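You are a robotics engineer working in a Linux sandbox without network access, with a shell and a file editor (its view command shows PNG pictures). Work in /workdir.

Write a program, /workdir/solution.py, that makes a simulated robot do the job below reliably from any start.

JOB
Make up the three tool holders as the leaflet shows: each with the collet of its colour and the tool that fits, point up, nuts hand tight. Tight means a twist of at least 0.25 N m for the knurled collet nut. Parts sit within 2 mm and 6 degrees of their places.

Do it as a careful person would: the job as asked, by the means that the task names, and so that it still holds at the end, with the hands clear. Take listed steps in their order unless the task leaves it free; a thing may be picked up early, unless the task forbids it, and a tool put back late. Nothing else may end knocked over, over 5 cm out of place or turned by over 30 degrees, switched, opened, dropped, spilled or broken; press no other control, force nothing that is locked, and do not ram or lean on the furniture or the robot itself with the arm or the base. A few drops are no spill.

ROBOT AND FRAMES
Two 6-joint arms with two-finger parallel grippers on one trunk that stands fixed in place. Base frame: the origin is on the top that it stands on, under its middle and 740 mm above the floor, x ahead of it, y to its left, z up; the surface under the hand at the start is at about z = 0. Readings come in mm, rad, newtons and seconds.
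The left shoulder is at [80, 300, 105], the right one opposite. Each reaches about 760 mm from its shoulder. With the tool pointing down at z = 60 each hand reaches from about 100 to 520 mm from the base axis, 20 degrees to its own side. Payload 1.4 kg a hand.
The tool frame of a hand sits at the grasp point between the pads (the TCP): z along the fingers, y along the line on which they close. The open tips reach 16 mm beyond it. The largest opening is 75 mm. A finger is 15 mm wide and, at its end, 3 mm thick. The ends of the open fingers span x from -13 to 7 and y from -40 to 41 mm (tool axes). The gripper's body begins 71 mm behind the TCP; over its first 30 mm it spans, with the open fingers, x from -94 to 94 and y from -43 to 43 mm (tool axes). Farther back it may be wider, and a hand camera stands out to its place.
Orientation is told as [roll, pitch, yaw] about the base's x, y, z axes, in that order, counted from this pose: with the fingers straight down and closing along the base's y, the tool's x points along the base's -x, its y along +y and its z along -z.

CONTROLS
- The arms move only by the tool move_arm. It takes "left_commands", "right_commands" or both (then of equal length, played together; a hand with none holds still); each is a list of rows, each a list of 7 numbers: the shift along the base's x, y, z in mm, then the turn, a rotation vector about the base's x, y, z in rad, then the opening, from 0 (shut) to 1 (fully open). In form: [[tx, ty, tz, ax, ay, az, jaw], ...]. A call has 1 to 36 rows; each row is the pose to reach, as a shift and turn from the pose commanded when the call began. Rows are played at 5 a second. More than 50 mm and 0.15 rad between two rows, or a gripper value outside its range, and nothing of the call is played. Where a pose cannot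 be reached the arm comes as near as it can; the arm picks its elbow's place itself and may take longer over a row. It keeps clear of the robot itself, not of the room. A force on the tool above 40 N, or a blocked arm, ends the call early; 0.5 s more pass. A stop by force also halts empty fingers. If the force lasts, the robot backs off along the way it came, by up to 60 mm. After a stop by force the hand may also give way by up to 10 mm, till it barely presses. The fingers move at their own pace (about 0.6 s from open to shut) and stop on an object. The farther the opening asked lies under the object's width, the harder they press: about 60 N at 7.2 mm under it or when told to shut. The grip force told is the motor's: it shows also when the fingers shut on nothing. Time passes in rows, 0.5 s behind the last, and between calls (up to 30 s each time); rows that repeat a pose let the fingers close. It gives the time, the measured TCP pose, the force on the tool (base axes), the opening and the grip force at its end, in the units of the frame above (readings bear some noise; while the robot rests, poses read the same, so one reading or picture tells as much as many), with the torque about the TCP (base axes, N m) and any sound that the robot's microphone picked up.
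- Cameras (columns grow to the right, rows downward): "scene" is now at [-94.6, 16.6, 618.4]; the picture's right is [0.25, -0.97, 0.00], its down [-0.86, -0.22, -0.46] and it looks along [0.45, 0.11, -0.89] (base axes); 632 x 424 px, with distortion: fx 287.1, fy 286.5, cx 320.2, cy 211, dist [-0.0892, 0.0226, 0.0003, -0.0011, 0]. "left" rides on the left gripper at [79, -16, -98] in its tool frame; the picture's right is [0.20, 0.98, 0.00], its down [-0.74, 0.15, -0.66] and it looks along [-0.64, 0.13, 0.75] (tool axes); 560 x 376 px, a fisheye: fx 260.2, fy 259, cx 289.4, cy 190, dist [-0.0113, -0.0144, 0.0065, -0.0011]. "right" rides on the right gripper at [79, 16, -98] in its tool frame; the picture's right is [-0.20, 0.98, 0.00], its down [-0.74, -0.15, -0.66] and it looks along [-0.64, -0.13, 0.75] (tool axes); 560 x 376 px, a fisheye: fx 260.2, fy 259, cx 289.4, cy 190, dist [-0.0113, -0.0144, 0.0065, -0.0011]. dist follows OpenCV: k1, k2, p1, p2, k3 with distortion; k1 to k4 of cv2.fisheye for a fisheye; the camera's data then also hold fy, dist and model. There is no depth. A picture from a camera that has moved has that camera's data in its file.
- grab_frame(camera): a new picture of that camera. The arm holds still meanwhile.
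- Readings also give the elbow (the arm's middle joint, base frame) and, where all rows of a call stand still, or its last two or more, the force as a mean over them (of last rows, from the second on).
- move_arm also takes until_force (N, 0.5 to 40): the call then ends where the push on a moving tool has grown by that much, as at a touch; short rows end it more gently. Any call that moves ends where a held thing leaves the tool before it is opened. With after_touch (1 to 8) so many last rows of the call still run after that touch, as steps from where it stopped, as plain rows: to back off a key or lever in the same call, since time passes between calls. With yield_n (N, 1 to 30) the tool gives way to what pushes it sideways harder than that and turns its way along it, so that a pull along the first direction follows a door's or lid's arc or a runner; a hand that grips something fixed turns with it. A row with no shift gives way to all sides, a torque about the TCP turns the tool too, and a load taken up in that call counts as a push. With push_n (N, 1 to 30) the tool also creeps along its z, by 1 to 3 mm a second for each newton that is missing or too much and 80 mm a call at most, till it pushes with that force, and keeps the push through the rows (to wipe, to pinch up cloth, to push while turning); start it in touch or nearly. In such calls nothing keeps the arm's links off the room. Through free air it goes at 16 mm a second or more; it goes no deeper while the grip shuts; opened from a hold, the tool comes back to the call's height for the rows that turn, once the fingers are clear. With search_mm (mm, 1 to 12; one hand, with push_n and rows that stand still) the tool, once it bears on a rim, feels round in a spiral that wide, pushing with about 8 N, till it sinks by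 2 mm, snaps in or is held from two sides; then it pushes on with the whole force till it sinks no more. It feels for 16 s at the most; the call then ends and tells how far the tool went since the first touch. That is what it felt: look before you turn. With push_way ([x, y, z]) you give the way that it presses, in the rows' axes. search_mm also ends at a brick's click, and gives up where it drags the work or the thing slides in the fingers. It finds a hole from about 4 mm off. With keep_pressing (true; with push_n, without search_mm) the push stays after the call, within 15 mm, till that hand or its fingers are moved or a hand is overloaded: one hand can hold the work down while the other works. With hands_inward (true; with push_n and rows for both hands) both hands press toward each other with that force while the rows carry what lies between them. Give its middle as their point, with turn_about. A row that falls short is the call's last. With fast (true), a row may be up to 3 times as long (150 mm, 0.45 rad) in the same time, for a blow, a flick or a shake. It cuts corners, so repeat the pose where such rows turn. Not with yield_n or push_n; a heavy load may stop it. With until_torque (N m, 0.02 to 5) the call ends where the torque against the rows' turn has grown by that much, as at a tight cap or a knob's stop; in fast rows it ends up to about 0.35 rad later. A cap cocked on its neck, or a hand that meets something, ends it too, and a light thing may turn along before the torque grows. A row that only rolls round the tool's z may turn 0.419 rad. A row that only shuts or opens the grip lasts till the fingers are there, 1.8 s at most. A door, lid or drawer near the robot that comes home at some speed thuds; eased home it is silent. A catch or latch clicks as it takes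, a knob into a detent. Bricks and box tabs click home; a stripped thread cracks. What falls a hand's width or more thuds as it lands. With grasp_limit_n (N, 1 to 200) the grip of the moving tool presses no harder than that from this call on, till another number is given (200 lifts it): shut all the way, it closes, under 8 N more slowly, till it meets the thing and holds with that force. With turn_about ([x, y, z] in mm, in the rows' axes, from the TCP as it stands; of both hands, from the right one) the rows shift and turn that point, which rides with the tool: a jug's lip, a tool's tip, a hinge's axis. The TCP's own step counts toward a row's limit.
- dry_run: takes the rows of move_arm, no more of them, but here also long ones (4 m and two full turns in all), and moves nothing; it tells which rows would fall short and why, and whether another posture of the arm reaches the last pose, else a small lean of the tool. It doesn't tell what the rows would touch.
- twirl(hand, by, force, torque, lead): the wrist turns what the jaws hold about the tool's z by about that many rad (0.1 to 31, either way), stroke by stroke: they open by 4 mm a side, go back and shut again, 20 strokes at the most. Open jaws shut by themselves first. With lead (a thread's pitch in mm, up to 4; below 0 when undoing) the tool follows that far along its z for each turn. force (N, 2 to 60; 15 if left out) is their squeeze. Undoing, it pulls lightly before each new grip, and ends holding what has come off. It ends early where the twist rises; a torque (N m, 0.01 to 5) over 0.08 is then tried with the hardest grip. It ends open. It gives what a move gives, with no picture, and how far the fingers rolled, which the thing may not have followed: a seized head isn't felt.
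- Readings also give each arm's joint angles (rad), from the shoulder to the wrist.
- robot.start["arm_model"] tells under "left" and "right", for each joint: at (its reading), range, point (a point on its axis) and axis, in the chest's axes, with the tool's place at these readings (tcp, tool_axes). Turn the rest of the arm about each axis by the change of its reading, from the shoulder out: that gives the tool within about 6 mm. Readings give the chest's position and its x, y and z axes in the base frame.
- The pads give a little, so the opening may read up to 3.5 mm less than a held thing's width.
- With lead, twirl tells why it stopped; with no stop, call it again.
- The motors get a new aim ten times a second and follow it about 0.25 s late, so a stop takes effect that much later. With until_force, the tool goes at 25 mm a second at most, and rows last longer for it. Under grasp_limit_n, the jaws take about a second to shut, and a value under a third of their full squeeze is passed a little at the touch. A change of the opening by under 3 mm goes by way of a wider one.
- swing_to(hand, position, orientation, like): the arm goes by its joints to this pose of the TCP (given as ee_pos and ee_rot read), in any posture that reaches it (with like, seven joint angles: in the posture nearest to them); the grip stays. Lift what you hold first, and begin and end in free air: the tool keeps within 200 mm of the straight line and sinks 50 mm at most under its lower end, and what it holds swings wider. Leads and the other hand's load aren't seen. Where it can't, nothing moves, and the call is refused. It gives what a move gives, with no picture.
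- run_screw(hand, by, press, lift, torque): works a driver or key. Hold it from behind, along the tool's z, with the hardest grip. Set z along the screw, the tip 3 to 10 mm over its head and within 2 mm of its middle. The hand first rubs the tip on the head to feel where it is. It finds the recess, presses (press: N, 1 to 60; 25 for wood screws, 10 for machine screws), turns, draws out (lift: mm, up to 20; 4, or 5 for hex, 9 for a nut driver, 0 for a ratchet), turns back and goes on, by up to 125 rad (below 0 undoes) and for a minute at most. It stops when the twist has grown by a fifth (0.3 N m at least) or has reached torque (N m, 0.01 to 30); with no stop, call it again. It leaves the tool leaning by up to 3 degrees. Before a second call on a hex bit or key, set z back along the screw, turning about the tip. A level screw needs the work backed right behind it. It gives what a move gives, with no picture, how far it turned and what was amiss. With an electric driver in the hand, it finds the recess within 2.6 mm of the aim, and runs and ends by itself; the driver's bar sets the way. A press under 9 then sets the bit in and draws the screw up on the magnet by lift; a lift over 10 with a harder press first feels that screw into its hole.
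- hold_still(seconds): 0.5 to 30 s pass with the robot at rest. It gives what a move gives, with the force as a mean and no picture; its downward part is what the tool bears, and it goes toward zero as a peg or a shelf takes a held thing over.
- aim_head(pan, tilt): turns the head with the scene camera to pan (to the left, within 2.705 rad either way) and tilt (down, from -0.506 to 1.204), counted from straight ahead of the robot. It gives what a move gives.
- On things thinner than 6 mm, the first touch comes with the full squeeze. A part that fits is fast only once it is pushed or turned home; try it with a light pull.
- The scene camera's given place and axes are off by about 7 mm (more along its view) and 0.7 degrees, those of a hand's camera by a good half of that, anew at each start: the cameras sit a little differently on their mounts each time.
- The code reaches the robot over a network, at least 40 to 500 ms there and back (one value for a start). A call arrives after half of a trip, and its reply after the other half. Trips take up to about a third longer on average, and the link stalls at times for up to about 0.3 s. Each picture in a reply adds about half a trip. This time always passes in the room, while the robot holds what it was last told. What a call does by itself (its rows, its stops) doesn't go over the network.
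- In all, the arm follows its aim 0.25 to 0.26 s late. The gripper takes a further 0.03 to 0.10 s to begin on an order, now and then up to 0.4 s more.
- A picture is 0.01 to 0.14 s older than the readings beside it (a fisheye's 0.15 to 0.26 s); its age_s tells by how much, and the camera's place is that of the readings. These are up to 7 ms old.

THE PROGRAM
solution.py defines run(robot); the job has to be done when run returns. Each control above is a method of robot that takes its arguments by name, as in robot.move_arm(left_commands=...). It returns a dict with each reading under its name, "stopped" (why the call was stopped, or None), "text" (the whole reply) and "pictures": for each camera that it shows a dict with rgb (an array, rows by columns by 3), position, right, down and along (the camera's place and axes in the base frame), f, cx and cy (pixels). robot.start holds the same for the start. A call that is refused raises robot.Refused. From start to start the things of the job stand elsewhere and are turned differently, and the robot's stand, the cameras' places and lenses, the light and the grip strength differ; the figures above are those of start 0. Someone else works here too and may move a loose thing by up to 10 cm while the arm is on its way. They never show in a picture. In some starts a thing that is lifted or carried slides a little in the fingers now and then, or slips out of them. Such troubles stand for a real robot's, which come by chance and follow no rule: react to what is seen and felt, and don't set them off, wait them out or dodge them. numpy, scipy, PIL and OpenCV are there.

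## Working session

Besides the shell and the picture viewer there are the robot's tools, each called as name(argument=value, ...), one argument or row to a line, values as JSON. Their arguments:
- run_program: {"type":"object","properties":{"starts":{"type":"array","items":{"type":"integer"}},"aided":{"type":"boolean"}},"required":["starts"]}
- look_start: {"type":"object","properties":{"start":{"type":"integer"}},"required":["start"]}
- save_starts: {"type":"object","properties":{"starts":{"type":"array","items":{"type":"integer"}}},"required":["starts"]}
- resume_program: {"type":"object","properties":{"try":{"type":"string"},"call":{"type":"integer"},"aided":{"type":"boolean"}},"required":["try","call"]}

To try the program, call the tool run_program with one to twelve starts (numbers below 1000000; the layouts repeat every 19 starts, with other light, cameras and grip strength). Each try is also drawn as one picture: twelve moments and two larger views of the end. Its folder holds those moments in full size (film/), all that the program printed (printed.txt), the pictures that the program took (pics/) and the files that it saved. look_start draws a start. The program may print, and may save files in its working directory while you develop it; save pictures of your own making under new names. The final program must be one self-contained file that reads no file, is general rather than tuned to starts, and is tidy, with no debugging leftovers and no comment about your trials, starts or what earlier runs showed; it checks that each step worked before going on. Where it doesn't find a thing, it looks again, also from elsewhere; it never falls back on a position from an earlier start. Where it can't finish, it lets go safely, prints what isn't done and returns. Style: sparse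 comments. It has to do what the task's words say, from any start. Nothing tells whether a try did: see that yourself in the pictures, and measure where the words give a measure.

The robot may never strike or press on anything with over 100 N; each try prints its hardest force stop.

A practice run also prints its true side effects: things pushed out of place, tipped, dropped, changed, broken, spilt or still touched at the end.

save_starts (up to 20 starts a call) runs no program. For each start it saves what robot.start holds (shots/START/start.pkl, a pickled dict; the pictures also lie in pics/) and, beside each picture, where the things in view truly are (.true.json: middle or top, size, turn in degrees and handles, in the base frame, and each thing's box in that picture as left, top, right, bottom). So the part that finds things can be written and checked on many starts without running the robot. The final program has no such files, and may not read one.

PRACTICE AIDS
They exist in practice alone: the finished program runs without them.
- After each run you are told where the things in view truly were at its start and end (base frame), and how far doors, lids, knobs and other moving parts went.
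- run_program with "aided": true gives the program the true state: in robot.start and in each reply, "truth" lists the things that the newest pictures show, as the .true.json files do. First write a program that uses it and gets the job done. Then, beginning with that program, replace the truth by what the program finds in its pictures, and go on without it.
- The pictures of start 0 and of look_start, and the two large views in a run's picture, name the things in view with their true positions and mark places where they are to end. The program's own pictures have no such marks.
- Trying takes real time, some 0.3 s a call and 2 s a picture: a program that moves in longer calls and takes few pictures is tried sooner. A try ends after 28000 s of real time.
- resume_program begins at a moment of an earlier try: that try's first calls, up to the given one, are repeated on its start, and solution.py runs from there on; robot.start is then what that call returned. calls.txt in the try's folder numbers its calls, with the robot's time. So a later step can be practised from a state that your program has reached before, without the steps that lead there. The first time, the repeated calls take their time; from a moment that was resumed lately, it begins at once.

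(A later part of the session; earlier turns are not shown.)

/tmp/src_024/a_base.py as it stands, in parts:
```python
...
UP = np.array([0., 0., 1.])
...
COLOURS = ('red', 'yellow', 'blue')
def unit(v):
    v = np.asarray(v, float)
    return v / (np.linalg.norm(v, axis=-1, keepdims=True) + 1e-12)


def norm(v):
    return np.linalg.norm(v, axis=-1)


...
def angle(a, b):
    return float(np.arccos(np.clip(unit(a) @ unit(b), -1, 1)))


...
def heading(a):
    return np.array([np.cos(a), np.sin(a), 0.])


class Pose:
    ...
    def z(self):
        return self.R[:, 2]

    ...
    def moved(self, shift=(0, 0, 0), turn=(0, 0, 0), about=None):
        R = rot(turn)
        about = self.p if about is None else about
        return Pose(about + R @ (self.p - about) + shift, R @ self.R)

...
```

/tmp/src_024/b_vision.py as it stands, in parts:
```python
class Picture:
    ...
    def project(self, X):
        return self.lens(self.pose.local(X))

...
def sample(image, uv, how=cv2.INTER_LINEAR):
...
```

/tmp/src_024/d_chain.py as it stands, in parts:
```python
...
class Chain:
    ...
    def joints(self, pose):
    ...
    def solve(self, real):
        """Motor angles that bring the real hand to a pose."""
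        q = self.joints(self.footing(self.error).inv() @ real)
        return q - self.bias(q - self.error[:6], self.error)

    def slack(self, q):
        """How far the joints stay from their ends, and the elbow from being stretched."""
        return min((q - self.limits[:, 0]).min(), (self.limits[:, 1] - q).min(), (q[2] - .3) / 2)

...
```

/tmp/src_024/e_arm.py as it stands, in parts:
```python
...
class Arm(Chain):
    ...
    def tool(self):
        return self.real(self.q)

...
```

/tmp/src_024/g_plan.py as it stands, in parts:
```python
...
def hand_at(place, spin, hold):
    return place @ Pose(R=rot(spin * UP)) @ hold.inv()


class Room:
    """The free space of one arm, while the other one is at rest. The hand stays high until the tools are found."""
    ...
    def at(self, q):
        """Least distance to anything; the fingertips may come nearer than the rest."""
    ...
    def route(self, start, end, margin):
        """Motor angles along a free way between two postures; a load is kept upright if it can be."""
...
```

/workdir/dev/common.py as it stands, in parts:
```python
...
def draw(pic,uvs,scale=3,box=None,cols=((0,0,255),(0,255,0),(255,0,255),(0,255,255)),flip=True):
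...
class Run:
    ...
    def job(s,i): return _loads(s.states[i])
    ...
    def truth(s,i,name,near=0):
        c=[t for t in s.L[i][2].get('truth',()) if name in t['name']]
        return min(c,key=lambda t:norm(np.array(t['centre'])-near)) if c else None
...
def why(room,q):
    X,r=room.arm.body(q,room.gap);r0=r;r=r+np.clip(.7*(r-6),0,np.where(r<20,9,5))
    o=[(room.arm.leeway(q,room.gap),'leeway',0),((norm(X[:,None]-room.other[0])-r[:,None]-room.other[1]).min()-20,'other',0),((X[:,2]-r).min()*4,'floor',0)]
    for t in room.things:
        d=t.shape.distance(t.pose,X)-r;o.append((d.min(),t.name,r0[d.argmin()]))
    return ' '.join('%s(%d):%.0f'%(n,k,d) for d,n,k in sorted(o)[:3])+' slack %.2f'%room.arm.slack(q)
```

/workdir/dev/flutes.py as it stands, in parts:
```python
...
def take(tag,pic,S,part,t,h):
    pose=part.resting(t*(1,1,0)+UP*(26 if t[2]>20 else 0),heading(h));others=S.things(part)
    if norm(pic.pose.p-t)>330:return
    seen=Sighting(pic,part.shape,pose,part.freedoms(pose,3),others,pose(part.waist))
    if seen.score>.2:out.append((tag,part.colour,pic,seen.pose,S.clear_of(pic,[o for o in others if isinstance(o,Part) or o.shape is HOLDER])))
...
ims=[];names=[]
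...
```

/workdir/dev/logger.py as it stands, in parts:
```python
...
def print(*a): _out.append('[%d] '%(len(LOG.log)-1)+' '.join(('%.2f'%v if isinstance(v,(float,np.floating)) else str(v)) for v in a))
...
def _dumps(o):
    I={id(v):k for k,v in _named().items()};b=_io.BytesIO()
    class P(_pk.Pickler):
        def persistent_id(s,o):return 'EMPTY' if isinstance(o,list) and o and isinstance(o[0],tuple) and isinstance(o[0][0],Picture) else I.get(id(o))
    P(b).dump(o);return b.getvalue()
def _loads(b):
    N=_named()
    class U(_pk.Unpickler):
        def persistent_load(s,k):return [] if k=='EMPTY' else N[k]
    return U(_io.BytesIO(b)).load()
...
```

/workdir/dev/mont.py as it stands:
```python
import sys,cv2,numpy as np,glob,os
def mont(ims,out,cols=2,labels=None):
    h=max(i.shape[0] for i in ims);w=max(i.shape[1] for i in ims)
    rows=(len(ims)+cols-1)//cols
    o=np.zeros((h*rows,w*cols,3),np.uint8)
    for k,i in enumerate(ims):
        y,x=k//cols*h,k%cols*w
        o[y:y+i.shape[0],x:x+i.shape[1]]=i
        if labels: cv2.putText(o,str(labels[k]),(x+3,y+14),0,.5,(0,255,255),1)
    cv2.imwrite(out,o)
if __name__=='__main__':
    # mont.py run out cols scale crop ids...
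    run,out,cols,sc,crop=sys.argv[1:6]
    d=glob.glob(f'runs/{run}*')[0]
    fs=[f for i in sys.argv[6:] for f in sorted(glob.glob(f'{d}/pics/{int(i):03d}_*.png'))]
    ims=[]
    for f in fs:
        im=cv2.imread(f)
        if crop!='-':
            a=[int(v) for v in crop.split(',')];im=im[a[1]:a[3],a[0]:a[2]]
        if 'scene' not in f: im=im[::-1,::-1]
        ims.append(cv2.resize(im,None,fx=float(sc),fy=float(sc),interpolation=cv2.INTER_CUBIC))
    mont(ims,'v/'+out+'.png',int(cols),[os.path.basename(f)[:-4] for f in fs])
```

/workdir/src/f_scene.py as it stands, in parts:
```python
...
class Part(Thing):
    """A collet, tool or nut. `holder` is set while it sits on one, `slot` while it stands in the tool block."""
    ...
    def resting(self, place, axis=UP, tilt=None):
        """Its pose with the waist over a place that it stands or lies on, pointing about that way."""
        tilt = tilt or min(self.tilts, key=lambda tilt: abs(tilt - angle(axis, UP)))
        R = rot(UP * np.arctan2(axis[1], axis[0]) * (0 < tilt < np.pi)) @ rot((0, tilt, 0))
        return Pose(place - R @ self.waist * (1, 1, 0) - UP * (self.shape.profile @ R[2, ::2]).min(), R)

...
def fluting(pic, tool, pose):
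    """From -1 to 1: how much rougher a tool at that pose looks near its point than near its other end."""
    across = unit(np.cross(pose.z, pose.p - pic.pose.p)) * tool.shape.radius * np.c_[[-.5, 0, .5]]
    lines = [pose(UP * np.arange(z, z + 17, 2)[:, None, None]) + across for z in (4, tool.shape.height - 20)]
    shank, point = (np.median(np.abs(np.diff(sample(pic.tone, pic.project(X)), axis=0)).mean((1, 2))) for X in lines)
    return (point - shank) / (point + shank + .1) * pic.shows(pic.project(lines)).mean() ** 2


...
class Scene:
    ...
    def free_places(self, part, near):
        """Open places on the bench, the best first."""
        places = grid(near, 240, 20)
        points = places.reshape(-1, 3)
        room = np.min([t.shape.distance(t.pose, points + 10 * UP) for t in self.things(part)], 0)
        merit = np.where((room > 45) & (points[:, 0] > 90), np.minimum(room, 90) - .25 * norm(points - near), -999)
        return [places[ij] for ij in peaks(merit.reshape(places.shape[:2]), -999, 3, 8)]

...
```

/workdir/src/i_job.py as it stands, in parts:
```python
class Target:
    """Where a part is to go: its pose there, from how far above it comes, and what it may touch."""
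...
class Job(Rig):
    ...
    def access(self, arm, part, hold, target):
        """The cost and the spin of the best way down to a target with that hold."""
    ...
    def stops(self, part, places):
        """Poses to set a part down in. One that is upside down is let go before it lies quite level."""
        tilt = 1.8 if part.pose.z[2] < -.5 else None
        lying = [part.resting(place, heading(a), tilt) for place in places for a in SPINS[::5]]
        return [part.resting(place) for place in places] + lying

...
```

```bash
cd /workdir; dev/p 025_start137 248 273 'glance|sank' | uniq | head -40; echo; dev/p 025_start134 192 200 'glance|sank';  dev/p 025_start134 236 300 'glance|sank|look' | head -40
```

```text
[249] look 0.69 93 [ 0.4 -0.2 -0.2] [ 0.  -0.  -0.1]
[249] regard 0.82 [0.1  0.02 0.08]  err [-0.2  0.2  0.8] true [325, -355, 83] tilt 0
[251]   > heard: thud
[251] DROP tool yellow [ 301.9  -358.18   67.84]
[252] TROUBLE tool yellow it slipped out of the fingers
[257] look 0.72 413 [-0.1  0.3 -0.1] [ 0.1 -0.1 -0.1]
[257] PLAN tool yellow 7.42 right 1.51 -3.14 [ 417.12 -253.25    4.93] [198.5   32.04   4.55]
[259] look 0.62 458 [-0.6  0.3 -0.7] [0.  0.2 0. ]
[264] look 0.58 432 [-0.5  0.7  0.1] [0.3 0.2 0.3]
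[264] measure tool yellow 0.67 [-0.66  0.29 -0.01] err [-0.7  0.1 -0.5] true [405, -286, 5] tilt 90
[270] look 0.59 438 [-0.3  0.7 -0.4] [ 0.1  0.2 -0. ]
[270] measure tool yellow 0.79 [-0.29 -0.1  -0.02] err [-0.8 -0.2 -0.5] true [405, -286, 5] tilt 90
[272] look 0.66 491 [ 0.1  1.1 -0.9] [0.1 0.2 0.1]
[272] regard 0.80 [ 0.08 -0.1  -0.06]  err [-0.5  0.1 -0.2] true [406, -286, 46] tilt 90
[272] TROUBLE tool yellow there is no free way arm
[272] TROUBLE tool yellow there is no place to set it down
[272] Stopped early: there is no place to set it down.
[273] Not done: the red holder, from its tool on (the tool red is nowhere to be seen).
[273] Not done: the yellow holder, from its tool on (there is no place to set it down).
[273] Not done: the blue holder, from its tool on (not begun).
[273] wall 1139.98 cpu 242.30 {'aim_head': (1, 4), 'move_arm': (169, 540), 'grab_frame': (103, 235)}

[193] DROP tool yellow [ 185.36 -253.83   55.27]
[194] TROUBLE tool yellow it slipped out of the fingers
[199] look 0.74 187 [ 0.1  0.5 -0.4] [ 0.1  0.  -0.1]
[236] regard 0.56 [-0.01  0.06 -0.01]  err [ 1.  -0.6  0.3] true [198, -286, 89] tilt 1
[238] DROP tool blue [ 198.07 -281.51   63.48]
[239] TROUBLE tool blue it slipped out of the fingers
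[250] PLAN tool blue 0.15 right 0.35 -0.42 [ 193.71 -285.23   25.11] None
[255] measure tool blue 0.63 [-3.65  2.14 -0.16] err [-4.8  3.9 -0.7] true [188, -277, 68] tilt 0
[260] measure tool blue 0.70 [0.69 1.42 0.01] err [-5.1  3.3 -0.5] true [189, -275, 68] tilt 0
[262] regard 0.48 [-0.    0.19 -0.01]  err [-5.2  3.6  0. ] true [186, -276, 110] tilt 0
[264] regard 0.64 [-0.02 -0.02 -0.01]  err [-6.7 -1.4 -0. ] true [314, -203, 175] tilt 1
[269] regard 0.69 [-0.02  0.05 -0.02]  err [-5.8 -1.3 -0.4] true [315, -198, 169] tilt 0
[279] regard 0.68 [-0.01  0.01 -0.01]  err [-6.6 -1.4 -0.6] true [316, -199, 169] tilt 0
[284] regard 0.68 [-0.02 -0.01 -0.02]  err [-6.3 -1.7  0.1] true [316, -199, 168] tilt 0
[284] hover (0, 0, 0) [ -0.37  -0.76 126.56] [ 2.1  0.5 -1.2]
[287] touch [ 0.16  0.04 -0.18] 
[295] regard 0.72 [-0.03  0.05 -0.03]  err [-6.7 -1.3 -0.4] true [316, -199, 155] tilt 0
[300] regard 0.71 [-0.03  0.   -0.02]  err [-6.6 -1.8 -0.5] true [317, -198, 155] tilt 1
[300] hover (0, 0, 0) [  0.14   0.07 112.97] [-3.   0.1 -3.6]
```

```bash
cd /workdir; dev/p 025_start135 268 340 'glance|sank|look' | head -40; echo;  dev/p 025_start133 246 465 'glance|sank|look' | head -70
```

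```text
[268] regard 0.79 [ 0.06 -0.1   0.06]  err [0.4 0.8 0.9] true [313, -392, 87] tilt 0
[270] DROP tool yellow [ 304.87 -381.83   56.23]
[271] TROUBLE tool yellow it slipped out of the fingers
[284] TROUBLE tool yellow it is out of reach
[285] PLAN tool yellow 9.04 right 1.79 -3.14 [ 298.95 -360.1    31.51] [178.5   52.04   4.55]
[287] TROUBLE tool yellow it stands elsewhere
[290] TROUBLE tool yellow it is out of reach
[293] TROUBLE tool yellow it is out of reach
[294] PLAN tool yellow 9.11 right 1.79 -3.14 [ 298.07 -361.47   31.36] [178.5   52.04   4.55]
[296] TROUBLE tool yellow it stands elsewhere
[297] PLAN tool yellow 9.07 right 1.79 -3.14 [ 301.24 -361.1    30.99] [178.5   52.04   4.55]
[299] TROUBLE tool yellow it stands elsewhere
[300] PLAN tool yellow 9.15 right 1.79 -3.14 [ 300.69 -361.21   30.95] [178.5   52.04   4.55]
[302] TROUBLE tool yellow it stands elsewhere
[305] TROUBLE tool yellow it is out of reach
[308] TROUBLE tool yellow it is out of reach
[309] PLAN tool blue 0.25 right 0.50 -0.63 [ 291.36 -435.82    4.06] None
[314] measure tool blue 0.42 [ 0.17  0.27 -0.  ] err [ 0.5 -0.4  0.1] true [281, -438, 46] tilt 0
[319] measure tool blue 0.36 [-0.36 -0.43  0.  ] err [ 1.7 -0.   0.1] true [280, -439, 46] tilt 0
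[321] regard 0.39 [-0.02  0.14 -0.03]  err [1.3 0.3 0.9] true [279, -437, 89] tilt 0
[323] DROP tool blue [ 296.59 -415.15   70.46]
[324] TROUBLE tool blue it slipped out of the fingers
[337] TROUBLE tool blue it is out of reach
[340] TROUBLE tool blue it is out of reach

[247] DROP tool blue [ 372.43 -183.26   56.07]
[248] TROUBLE tool blue it slipped out of the fingers
[253] PLAN tool blue 4.35 right 1.29 0.00 [ 387.4  -164.98    5.45] None
[255] TROUBLE tool blue it is not where it was
[260] PLAN tool blue 6.89 right 1.29 0.00 [ 382.98 -171.82    5.18] None
[262] TROUBLE tool blue it is not where it was
[267] PLAN tool blue 8.75 right 1.29 0.00 [ 383.61 -170.74    5.23] None
[269] TROUBLE tool blue it is not where it was
[274] PLAN tool blue 10.70 right 2.07 0.00 [ 383.73 -171.1     5.14] [  79.25 -135.94    5.55]
[276] TROUBLE tool blue it is not where it was
[283] TROUBLE tool blue it is out of reach
[288] PLAN tool blue 7.82 right 1.51 -3.14 [ 458.22 -207.17    5.58] [200.75  95.94   5.55]
[290] TROUBLE tool blue it is not where it was
[304] PLAN tool blue 9.73 right 1.29 0.00 [ 384.55 -168.19    5.99] None
[306] TROUBLE tool blue it is not where it was
[311] PLAN tool blue 12.74 right 2.07 0.00 [ 383.43 -171.35    5.1 ] [  79.25 -135.94    5.55]
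[313] TROUBLE tool blue it is not where it was
[321] PLAN tool blue 12.17 right 1.29 0.00 [ 385.68 -168.36    5.76] None
[323] TROUBLE tool blue it is not where it was
[328] PLAN tool blue 14.51 right 1.92 0.00 [ 383.83 -171.59    5.17] [  79.25 -135.94    5.55]
[330] TROUBLE tool blue it stands elsewhere
[333] TROUBLE tool blue it is out of reach
[334] PLAN tool blue 13.35 right 2.07 0.00 [ 386.68 -168.92    5.39] [  79.25 -135.94    5.55]
[336] TROUBLE tool blue it stands elsewhere
[337] PLAN tool blue 11.23 right 1.92 0.00 [ 388.81 -196.21    5.42] [  79.25 -135.94    5.55]
[339] TROUBLE tool blue it stands elsewhere
[342] TROUBLE tool blue it is out of reach
[347] PLAN tool blue 9.95 right 1.69 -3.14 [ 458.26 -207.83    5.19] [200.75  95.94   5.55]
[352] measure tool blue 0.37 [ 0.34  1.05 -0.01] err [  5.8  -2.6 -14.5] true [420, -195, 20] tilt 110
[357] measure tool blue 0.47 [-0.11 -0.35  0.  ] err [  6.7  -1.1 -14.4] true [419, -197, 20] tilt 110
[359] regard 0.21 [-0.02  0.08  0.  ]  err [  5.3  -1.6 -12.3] true [422, -197, 59] tilt 110
[361] regard 0.08 [ 0.   -0.02 -0.  ]  err [  4.3   4.4 -14.5] true [178, 54, 61] tilt 109
[367] PLAN tool blue 2.33 right 0.79 -3.14 [200.68  96.05   5.55] None
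[372] measure tool blue 0.48 [-1.2  -0.84 -0.32] err [ 0.4  1.3 -0.8] true [175, 53, 6] tilt 90
[376] measure tool blue 0.59 [-1.   -0.22 -0.34] err [-0.7  1.2 -0.9] true [175, 53, 6] tilt 90
[378] regard 0.46 [ 0.02  0.01 -0.  ]  err [ 0.4  1.  -0.8] true [173, 51, 47] tilt 91
[380] regard 0.59 [-0.09 -0.03  0.01]  err [ 0.3 -0.5 -0.5] true [305, -1, 174] tilt 179
[387] regard 0.80 [-0.07 -0.36  0.01]  err [ 0.6 -0.7 -0.5] true [310, -1, 169] tilt 180
[392] regard 0.86 [-0.06 -0.14  0.01]  err [ 0.7  0.2 -0.2] true [310, -2, 170] tilt 180
[397] regard 0.83 [ 0.07 -0.06 -0.01]  err [ 0.8  0.5 -0.2] true [310, -2, 169] tilt 180
[397] hover (0, 0, 0) [  0.78  -1.58 127.32] [-0.2 -1.9 -1.6]
[400] touch [-0.21 -0.1   1.47] 
[406] regard 0.65 [ 0.23  0.15 -0.03]  err [0.  0.1 1.2] true [311, -2, 154] tilt 179
[410] regard 0.75 [ 0.17  0.06 -0.02]  err [0.1 0.4 1.7] true [310, -2, 154] tilt 180
[414] regard 0.76 [ 0.06  0.01 -0.01]  err [-0.1  0.3  0.7] true [310, -2, 155] tilt 180
[414] hover (0, 0, 0) [ -0.23  -1.86 114.17] [ 0.1 -0.8 -0.6]
[419] regard 0.77 [ 0.03 -0.   -0.  ]  err [-0.7  0.4  0.7] true [310, -1, 155] tilt 180
[422] regard 0.77 [ 0.01 -0.   -0.  ]  err [-0.7  0.3  0.9] true [310, -1, 154] tilt 180
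[425] regard 0.78 [ 0.01  0.01 -0.  ]  err [-0.7 -0.2  0.8] true [310, -1, 154] tilt 180
[425] hover (0.4, 0, 0) [ -0.69  -1.38 113.26] [ 0.4  1.1 -0.9]
[432] regard 0.82 [ 0.1  -0.01 -0.01]  err [-0.8 -0.1  0.7] true [312, -2, 156] tilt 179
[436] regard 0.83 [ 0.1   0.02 -0.01]  err [-0.8  0.   0.6] true [312, -2, 154] tilt 180
[440] regard 0.82 [ 0.    0.01 -0.  ]  err [-0.2  0.2  0.9] true [311, -2, 154] tilt 180
[440] hover (-0.4, 0, 0) [  0.77  -1.93 113.37] [ 1.4  1.2 -0.5]
[441] touch [ 0.05  0.02 -0.33] 
[449] regard 0.84 [-0.07  0.03  0.01]  err [-0.3  0.   0.6] true [308, 0, 155] tilt 180
[452] regard 0.86 [-0.05 -0.05  0.01]  err [-0.3  0.2  0.7] true [310, -1, 156] tilt 180
[455] regard 0.87 [ 0.05  0.02 -0.01]  err [-0.5 -0.4  0.3] true [310, -1, 156] tilt 180
[455] hover (1.2, 0, 0) [ -0.54  -1.38 114.75] [-0.3 -1.5 -1.2]
[463] ring 0.00 0.89
[463] check tool blue 0.56 0.64 [ 0.   -0.18 -0.19] err [ 0.  -0.2 -0.7] true [310, 0, 119] tilt 180
[465] wall 2148.35 cpu 466.93 {'aim_head': (1, 4), 'move_arm': (305, 958), 'grab_frame': (159, 373)}
```

```bash
cd /workdir; cat > /tmp/a.py <<'E'
exec(open('/workdir/dev/common.py').read())
R=Run('025_start137');J=R.job(272);a=J.arms[1];part=a.held
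print(a.limits,a.q,a.joints(a.aim),a.slack(a.q),a.hold.p,a.hold.z)
room=Room(J.scene,a,a.gap);print(why(room,a.q))
T=Target(part.resting(np.array([178.5,52,0]),heading(0)))
for pose in J.stops(part,J.scene.free_places(part,(240,0,0))[:4]):
    if norm(pose.p-(198.5,32.04,4.55))<3:T=Target(pose)
c,spin=J.access(a,part,a.hold,T);q=a.solve(hand_at(T.pose.moved(40*UP),spin,a.hold));print(c,spin,q,why(room,q))
import time;t=time.time()
try:room.route(a.joints(a.aim),q,25)
except Trouble as e:print(e,time.time()-t)
print(room.at(a.joints(a.aim)),room.at(q))
for f in np.linspace(0,1,11):
    x=a.q+(q-a.q)*f;print(f,room.at(x),why(room,x))
pl=J.scene.free_places(part,a.tool.p*(1,1,0));print(np.array(pl))
print([J.access(a,part,a.hold,Target(p))[0] for p in J.stops(part,pl)])
E
python3 /tmp/a.py; dev/p 025_start135 340 430 'glance|sank|look' | uniq | head -40
```

```text
[[-2.58  3.02]
 [-1.54  2.06]
 [-0.21  2.81]
 [-2.87  0.21]
 [-1.54  1.54]
 [-2.06  2.06]] [ 0.09  0.36  1.42 -0.22  0.02  0.88] [ 0.08  0.34  1.41 -0.21  0.03  0.89] 0.43031198174018104 [-49.67   0.69  14.89] [ 1.   -0.01 -0.06]
plate(3):51 tool block(1):55 tool for the blue holder(24):56 slack 0.43
inf 0.0 [ 1.18  1.84  1.03 -4.38 -0.05 -3.08] floor(0):-1043 leeway(0):-0 plate(18):24 slack -1.51
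there is no free way for the arm 8.774327754974365
45.07977607642983 -1042.7137668110677
0.0 39.94158937118793 plate(3):51 tool block(1):55 tool for the blue holder(24):56 slack 0.43
0.1 0.16733417661722338 floor(0):0 leaflet(1):13 nut(12):43 slack 0.54
0.2 -100.93553229408504 floor(0):-101 nut(24):-28 leaflet(5):-25 slack 0.52
0.30000000000000004 -179.0105894750433 floor(0):-179 leaflet(10):-39 nut(24):58 slack 0.50
0.4 -203.5208704894628 floor(0):-204 leaflet(7):-27 collet for the yellow holder(50):19 slack 0.48
0.5 -112.92218187814726 floor(0):-113 collet for the yellow holder(50):-20 yellow holder(50):-13 slack 0.46
0.6000000000000001 -209.6321703918495 floor(0):-210 lug(50):-43 red holder(50):-36 slack 0.15
0.7000000000000001 -430.67119996500077 floor(0):-431 red holder(50):-59 plate(50):-51 slack -0.27
0.8 -646.0182105850856 floor(0):-646 plate(50):-36 collet block(18):-25 slack -0.68
0.9 -851.4151838572012 floor(0):-851 plate(18):-20 collet block(12):-15 slack -1.10
1.0 -1042.7137668110674 floor(0):-1043 leeway(0):-0 plate(18):24 slack -1.51
[[ 410.27 -295.56    0.  ]
 [ 450.27 -375.56    0.  ]
 [ 390.27 -455.56    0.  ]
 [ 530.27 -395.56    0.  ]
 [ 470.27 -475.56    0.  ]
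 [ 190.27 -315.56    0.  ]
 [ 390.27 -535.56    0.  ]
 [ 550.27 -475.56    0.  ]]
[inf, inf, inf, inf, inf, inf, inf, inf, inf, inf, inf, inf, inf, inf, inf, inf, inf, inf, inf, inf, inf, inf, inf, inf, inf, inf, inf, inf, inf, inf, inf, inf, inf, inf, inf, inf, inf, inf, inf, inf, inf, inf, inf, inf, inf, inf, inf, inf, inf, inf, inf, inf, inf, inf, inf, inf]
[340] TROUBLE tool blue it is out of reach
[343] TROUBLE tool blue it is out of reach
[346] TROUBLE tool blue it is out of reach
[349] TROUBLE tool blue it is out of reach
[352] TROUBLE tool blue it is out of reach
[355] TROUBLE tool blue it is out of reach
[358] TROUBLE tool blue it is out of reach
[361] TROUBLE tool blue it is out of reach
[362] PLAN tool yellow 3.70 right 1.29 0.00 [ 298.96 -361.59   31.34] None
[364] TROUBLE tool yellow it stands elsewhere
[365] PLAN tool yellow 3.52 right 1.29 0.00 [ 298.44 -358.28   32.17] None
[367] TROUBLE tool yellow it stands elsewhere
[368] PLAN tool yellow 3.55 right 1.29 0.00 [ 298.41 -357.96   32.05] None
[370] TROUBLE tool yellow it stands elsewhere
[371] PLAN tool yellow 3.53 right 1.29 0.00 [ 298.4  -357.96   32.15] None
[373] TROUBLE tool yellow it stands elsewhere
[374] PLAN tool yellow 3.54 right 1.29 0.00 [ 298.44 -358.07   32.07] None
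[376] TROUBLE tool yellow it stands elsewhere
[377] PLAN tool yellow 3.49 right 1.29 0.00 [ 298.19 -358.21   32.28] None
[379] TROUBLE tool yellow it stands elsewhere
[380] PLAN tool yellow 3.55 right 1.29 0.00 [ 298.19 -358.28   32.05] None
[382] TROUBLE tool yellow it stands elsewhere
[383] PLAN tool yellow 3.61 right 1.29 0.00 [ 298.04 -358.3    31.84] None
[385] TROUBLE tool yellow it stands elsewhere
[386] PLAN tool yellow 3.53 right 1.29 0.00 [ 298.22 -358.26   32.12] None
[388] TROUBLE tool yellow it stands elsewhere
[389] PLAN tool yellow 3.52 right 1.29 0.00 [ 298.06 -358.54   32.19] None
[391] TROUBLE tool yellow it stands elsewhere
[394] TROUBLE tool blue it is out of reach
[397] TROUBLE tool blue it is out of reach
[400] TROUBLE tool blue it is out of reach
[403] TROUBLE tool blue it is out of reach
[406] TROUBLE tool blue it is out of reach
[409] TROUBLE tool blue it is out of reach
[412] TROUBLE tool blue it is out of reach
[415] TROUBLE tool blue it is out of reach
[418] TROUBLE tool blue it is out of reach
[421] TROUBLE tool blue it is out of reach
[422] Not done: the yellow holder, from its tool on (it stands elsewhere).
[422] Not done: the blue holder, from its tool on (it is out of reach).
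```

```bash
cd /workdir; cat dev/flutes.py; cat > /tmp/a.py <<'E'
exec(open('/workdir/dev/common.py').read())
R=Run('025_start133');ims=[]
for i in range(345,393):
    n,k,o=R.L[i]
    if n=='grab_frame' and k['camera']!='scene':
        pic,J,a=R.pic(i);t=J.scene.tools['blue']
        if t.pose is None:continue
        print(i,round(t.sure,2),round(fluting(pic,t,t.pose),2),t.pose.p,t.pose.z)
        uv=pic.project(t.pose(UP*np.array([[0],[10],[83]])));c=uv[[0,2]].mean(0).astype(int);c=np.clip(c,60,(500,316))
        ims.append(draw(pic,[uv[:2]],2.5,(c[0]-60,c[1]-60,c[0]+60,c[1]+60)))
mont(ims,'v/m.png',5)
E
python3 /tmp/a.py; dev/p 025_start134 400 520 'glance|sank|look|out of reach' | uniq | head -20
```

```text
# collects lying tools with a good fit -> /tmp/flutes.pkl, and shows their strips
exec(open('/workdir/dev/common.py').read())
out=[]
def take(tag,pic,S,part,t,h):
    pose=part.resting(t*(1,1,0)+UP*(26 if t[2]>20 else 0),heading(h));others=S.things(part)
    if norm(pic.pose.p-t)>330:return
    seen=Sighting(pic,part.shape,pose,part.freedoms(pose,3),others,pose(part.waist))
    if seen.score>.2:out.append((tag,part.colour,pic,seen.pose,S.clear_of(pic,[o for o in others if isinstance(o,Part) or o.shape is HOLDER])))
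for arg in '024_start118,blue,204,12,326,-390,32,21 022_start16,blue,332,10,279,-465,6,-131 022_start10,blue,334,10,250,-389,6,-158 022_start2,red,224,10,310,-424,30,50 022_start15,yellow,318,8,150,-266,31,179 022_start6,blue,344,8,121,-113,6,180'.split():
    r,c,a,n,*p,h=arg.split(',');R=Run(r)
    s=int(r.split('start')[1])%19;T=json.load(open(f'shots/{s}/pics/000_scene.true.json'))['things'];F=np.array([t for t in T if 'magn' in t['name']][0]['centre'])*(1,1,0)-(360,460,0)
    for i in [i for i in range(int(a),len(R.L)) if R.L[i][0]=='grab_frame' and R.L[i][1]['camera']!='scene'][:int(n)]:
        pic,J,arm=R.pic(i);S=upgrade(R.job(i-1)).scene;take(f'{r[9:]}:{i}',pic,S,S.tools[c],S.fixture(np.array(p,float)-F),np.radians(float(h)))
ims=[];names=[]
for tag,c,pic,pose,clear in out:
    tool=Part('tool',c);across=unit(np.cross(pose.z,pose.p-pic.pose.p))
    X=pose(UP*np.arange(-6,90,.35)[None,:,None])+across*np.arange(-11,11,.35)[:,None,None];uv=pic.project(X)
    ims.append((sample(pic.rgb,uv)*(.45+.55*sample(clear.astype(np.uint8),uv,0))[...,None]).astype(np.uint8)[...,::-1].copy());names.append('%s %.2f'%(tag,fluting(pic,tool,pose)))
mont(ims,'v/m.png',5,names)
347 0.04 0.06 [ 458.26 -207.83    5.19] [-0.89  0.45 -0.  ]
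349 0.17 0.14 [ 465.56 -209.05    5.5 ] [-0.96  0.29  0.  ]
352 0.17 0.14 [ 465.9  -208.01    5.54] [-0.95  0.31 -0.  ]
357 0.17 0.05 [ 465.78 -208.35    5.55] [-0.95  0.3   0.  ]
359 0.17 0.05 [ 467.46 -208.94   46.57] [-0.95  0.31  0.  ]
361 0.17 0.19 [203.13  96.2   46.97] [-0.5  -0.87 -0.01]
369 0.2 0.03 [198.2   92.58   5.5 ] [-0.52 -0.85 -0.  ]
372 0.2 0.77 [197.    91.75   5.23] [-0.52 -0.86 -0.  ]
376 0.2 0.11 [196.    91.52   5.21] [-0.52 -0.85 -0.  ]
378 0.2 0.01 [194.9   89.45  45.75] [-0.52 -0.86  0.01]
380 0.2 0.12 [304.46   0.73 131.97] [ 0.03 -0.    1.  ]
387 0.2 0.09 [310.87   0.46 127.02] [0. 0. 1.]
392 0.2 0.06 [310.96   0.42 128.25] [ 0. -0.  1.]
[404] regard 0.70 [0.01 0.03 0.01]  err [-6.3 -1.7 -0.7] true [313, -200, 156] tilt 0
[404] hover (-3.8, 0, 0) [ -3.27  -1.81 113.82] [ 0.8  0.7 -0.7]
[406] touch [-0.51 -0.15  0.58] 
[408] TROUBLE tool blue it does not go in
[410] regard 0.69 [ 0.   -0.03  0.  ]  err [-6.1  2.  -0.3] true [348, -363, 82] tilt 0
[447] PLAN tool blue 0.08 right 0.35 -0.21 [ 354.53 -376.54    0.28] None
[449] TROUBLE tool blue it is not where it was
[518] TROUBLE tool blue the tool blue is nowhere to be seen
[519] Not done: the blue holder, from its tool on (the tool blue is nowhere to be seen).
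[519] wall 2577.53 cpu 567.68 {'aim_head': (1, 5), 'move_arm': (332, 1193), 'grab_frame': (186, 519)}
```

View /workdir/v/m.png

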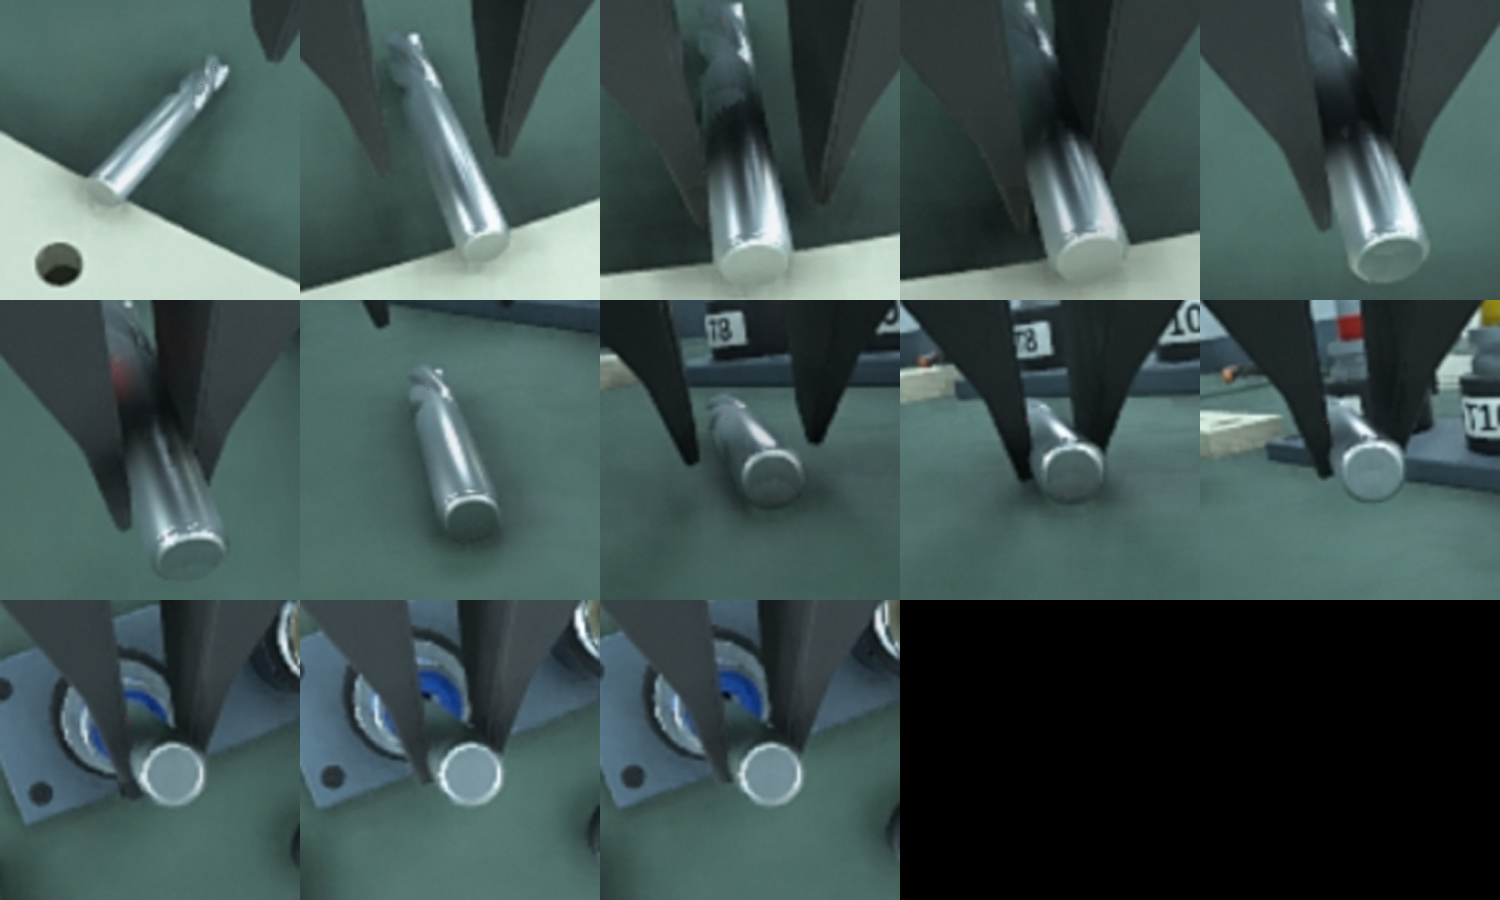

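```bash
cd /workdir; cat > dev/flutes2.py <<'E'
# collects pictures of lying tools -> /tmp/flutes.pkl
exec(open('/workdir/dev/flutes.py').read().split('ims=[];names')[0])
NAME=dict(red='thin',yellow='drill',blue='thick')
for d in sorted(glob.glob('runs/025_*/log.pkl')):
    r=d.split('/')[1];R=Run(r);cnt={}
    for i,(n,k,o) in enumerate(R.L):
        if n=='grab_frame' and k['camera']!='scene':
            for c in COLOURS:
                t=R.truth(i,NAME[c])
                if t and t['tilt']==90 and t['centre'][2]<33:
                    key=(c,*np.round(np.array(t['centre'])/20));cnt[key]=cnt.get(key,0)+1
                    if cnt[key]>7:continue
                    pic,J,a=R.pic(i);S=J.scene;p=S.tools[c]
                    if p.pose is None or abs(p.pose.z[2])>.3 or a.gap<15:continue
                    take(f'{r[9:]}:{i}',pic,S,p,p.place,np.arctan2(p.pose.z[1],p.pose.z[0]))
for o in out:
    for k in ('slopes','tints'):o[2].__dict__.pop(k,None)
open('/tmp/flutes.pkl','wb').write(_dumps(out));print(len(out))
E
python3 dev/flutes2.py; cat > /tmp/a.py <<'E'
exec(open('/workdir/dev/common.py').read())
out=_loads(open('/tmp/flutes.pkl','rb').read())
ims=[];names=[]
for n,(tag,c,pic,pose,clear) in enumerate(out):
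    tool=Part('tool',c);across=unit(np.cross(pose.z,pose.p-pic.pose.p))
    X=pose(UP*np.arange(-6,90,.4)[None,:,None])+across*np.arange(-16,10,.4)[:,None,None];uv=pic.project(X)
    ims.append((sample(pic.rgb,uv)).astype(np.uint8)[...,::-1].copy());names.append('%d %.2f s%.1f'%(n,fluting(pic,tool,pose),np.sin(angle(pose.z,pose(tool.waist)-pic.pose.p))))
mont(ims,'v/m.png',6,names)
E
python3 /tmp/a.py
```

```text
103
```

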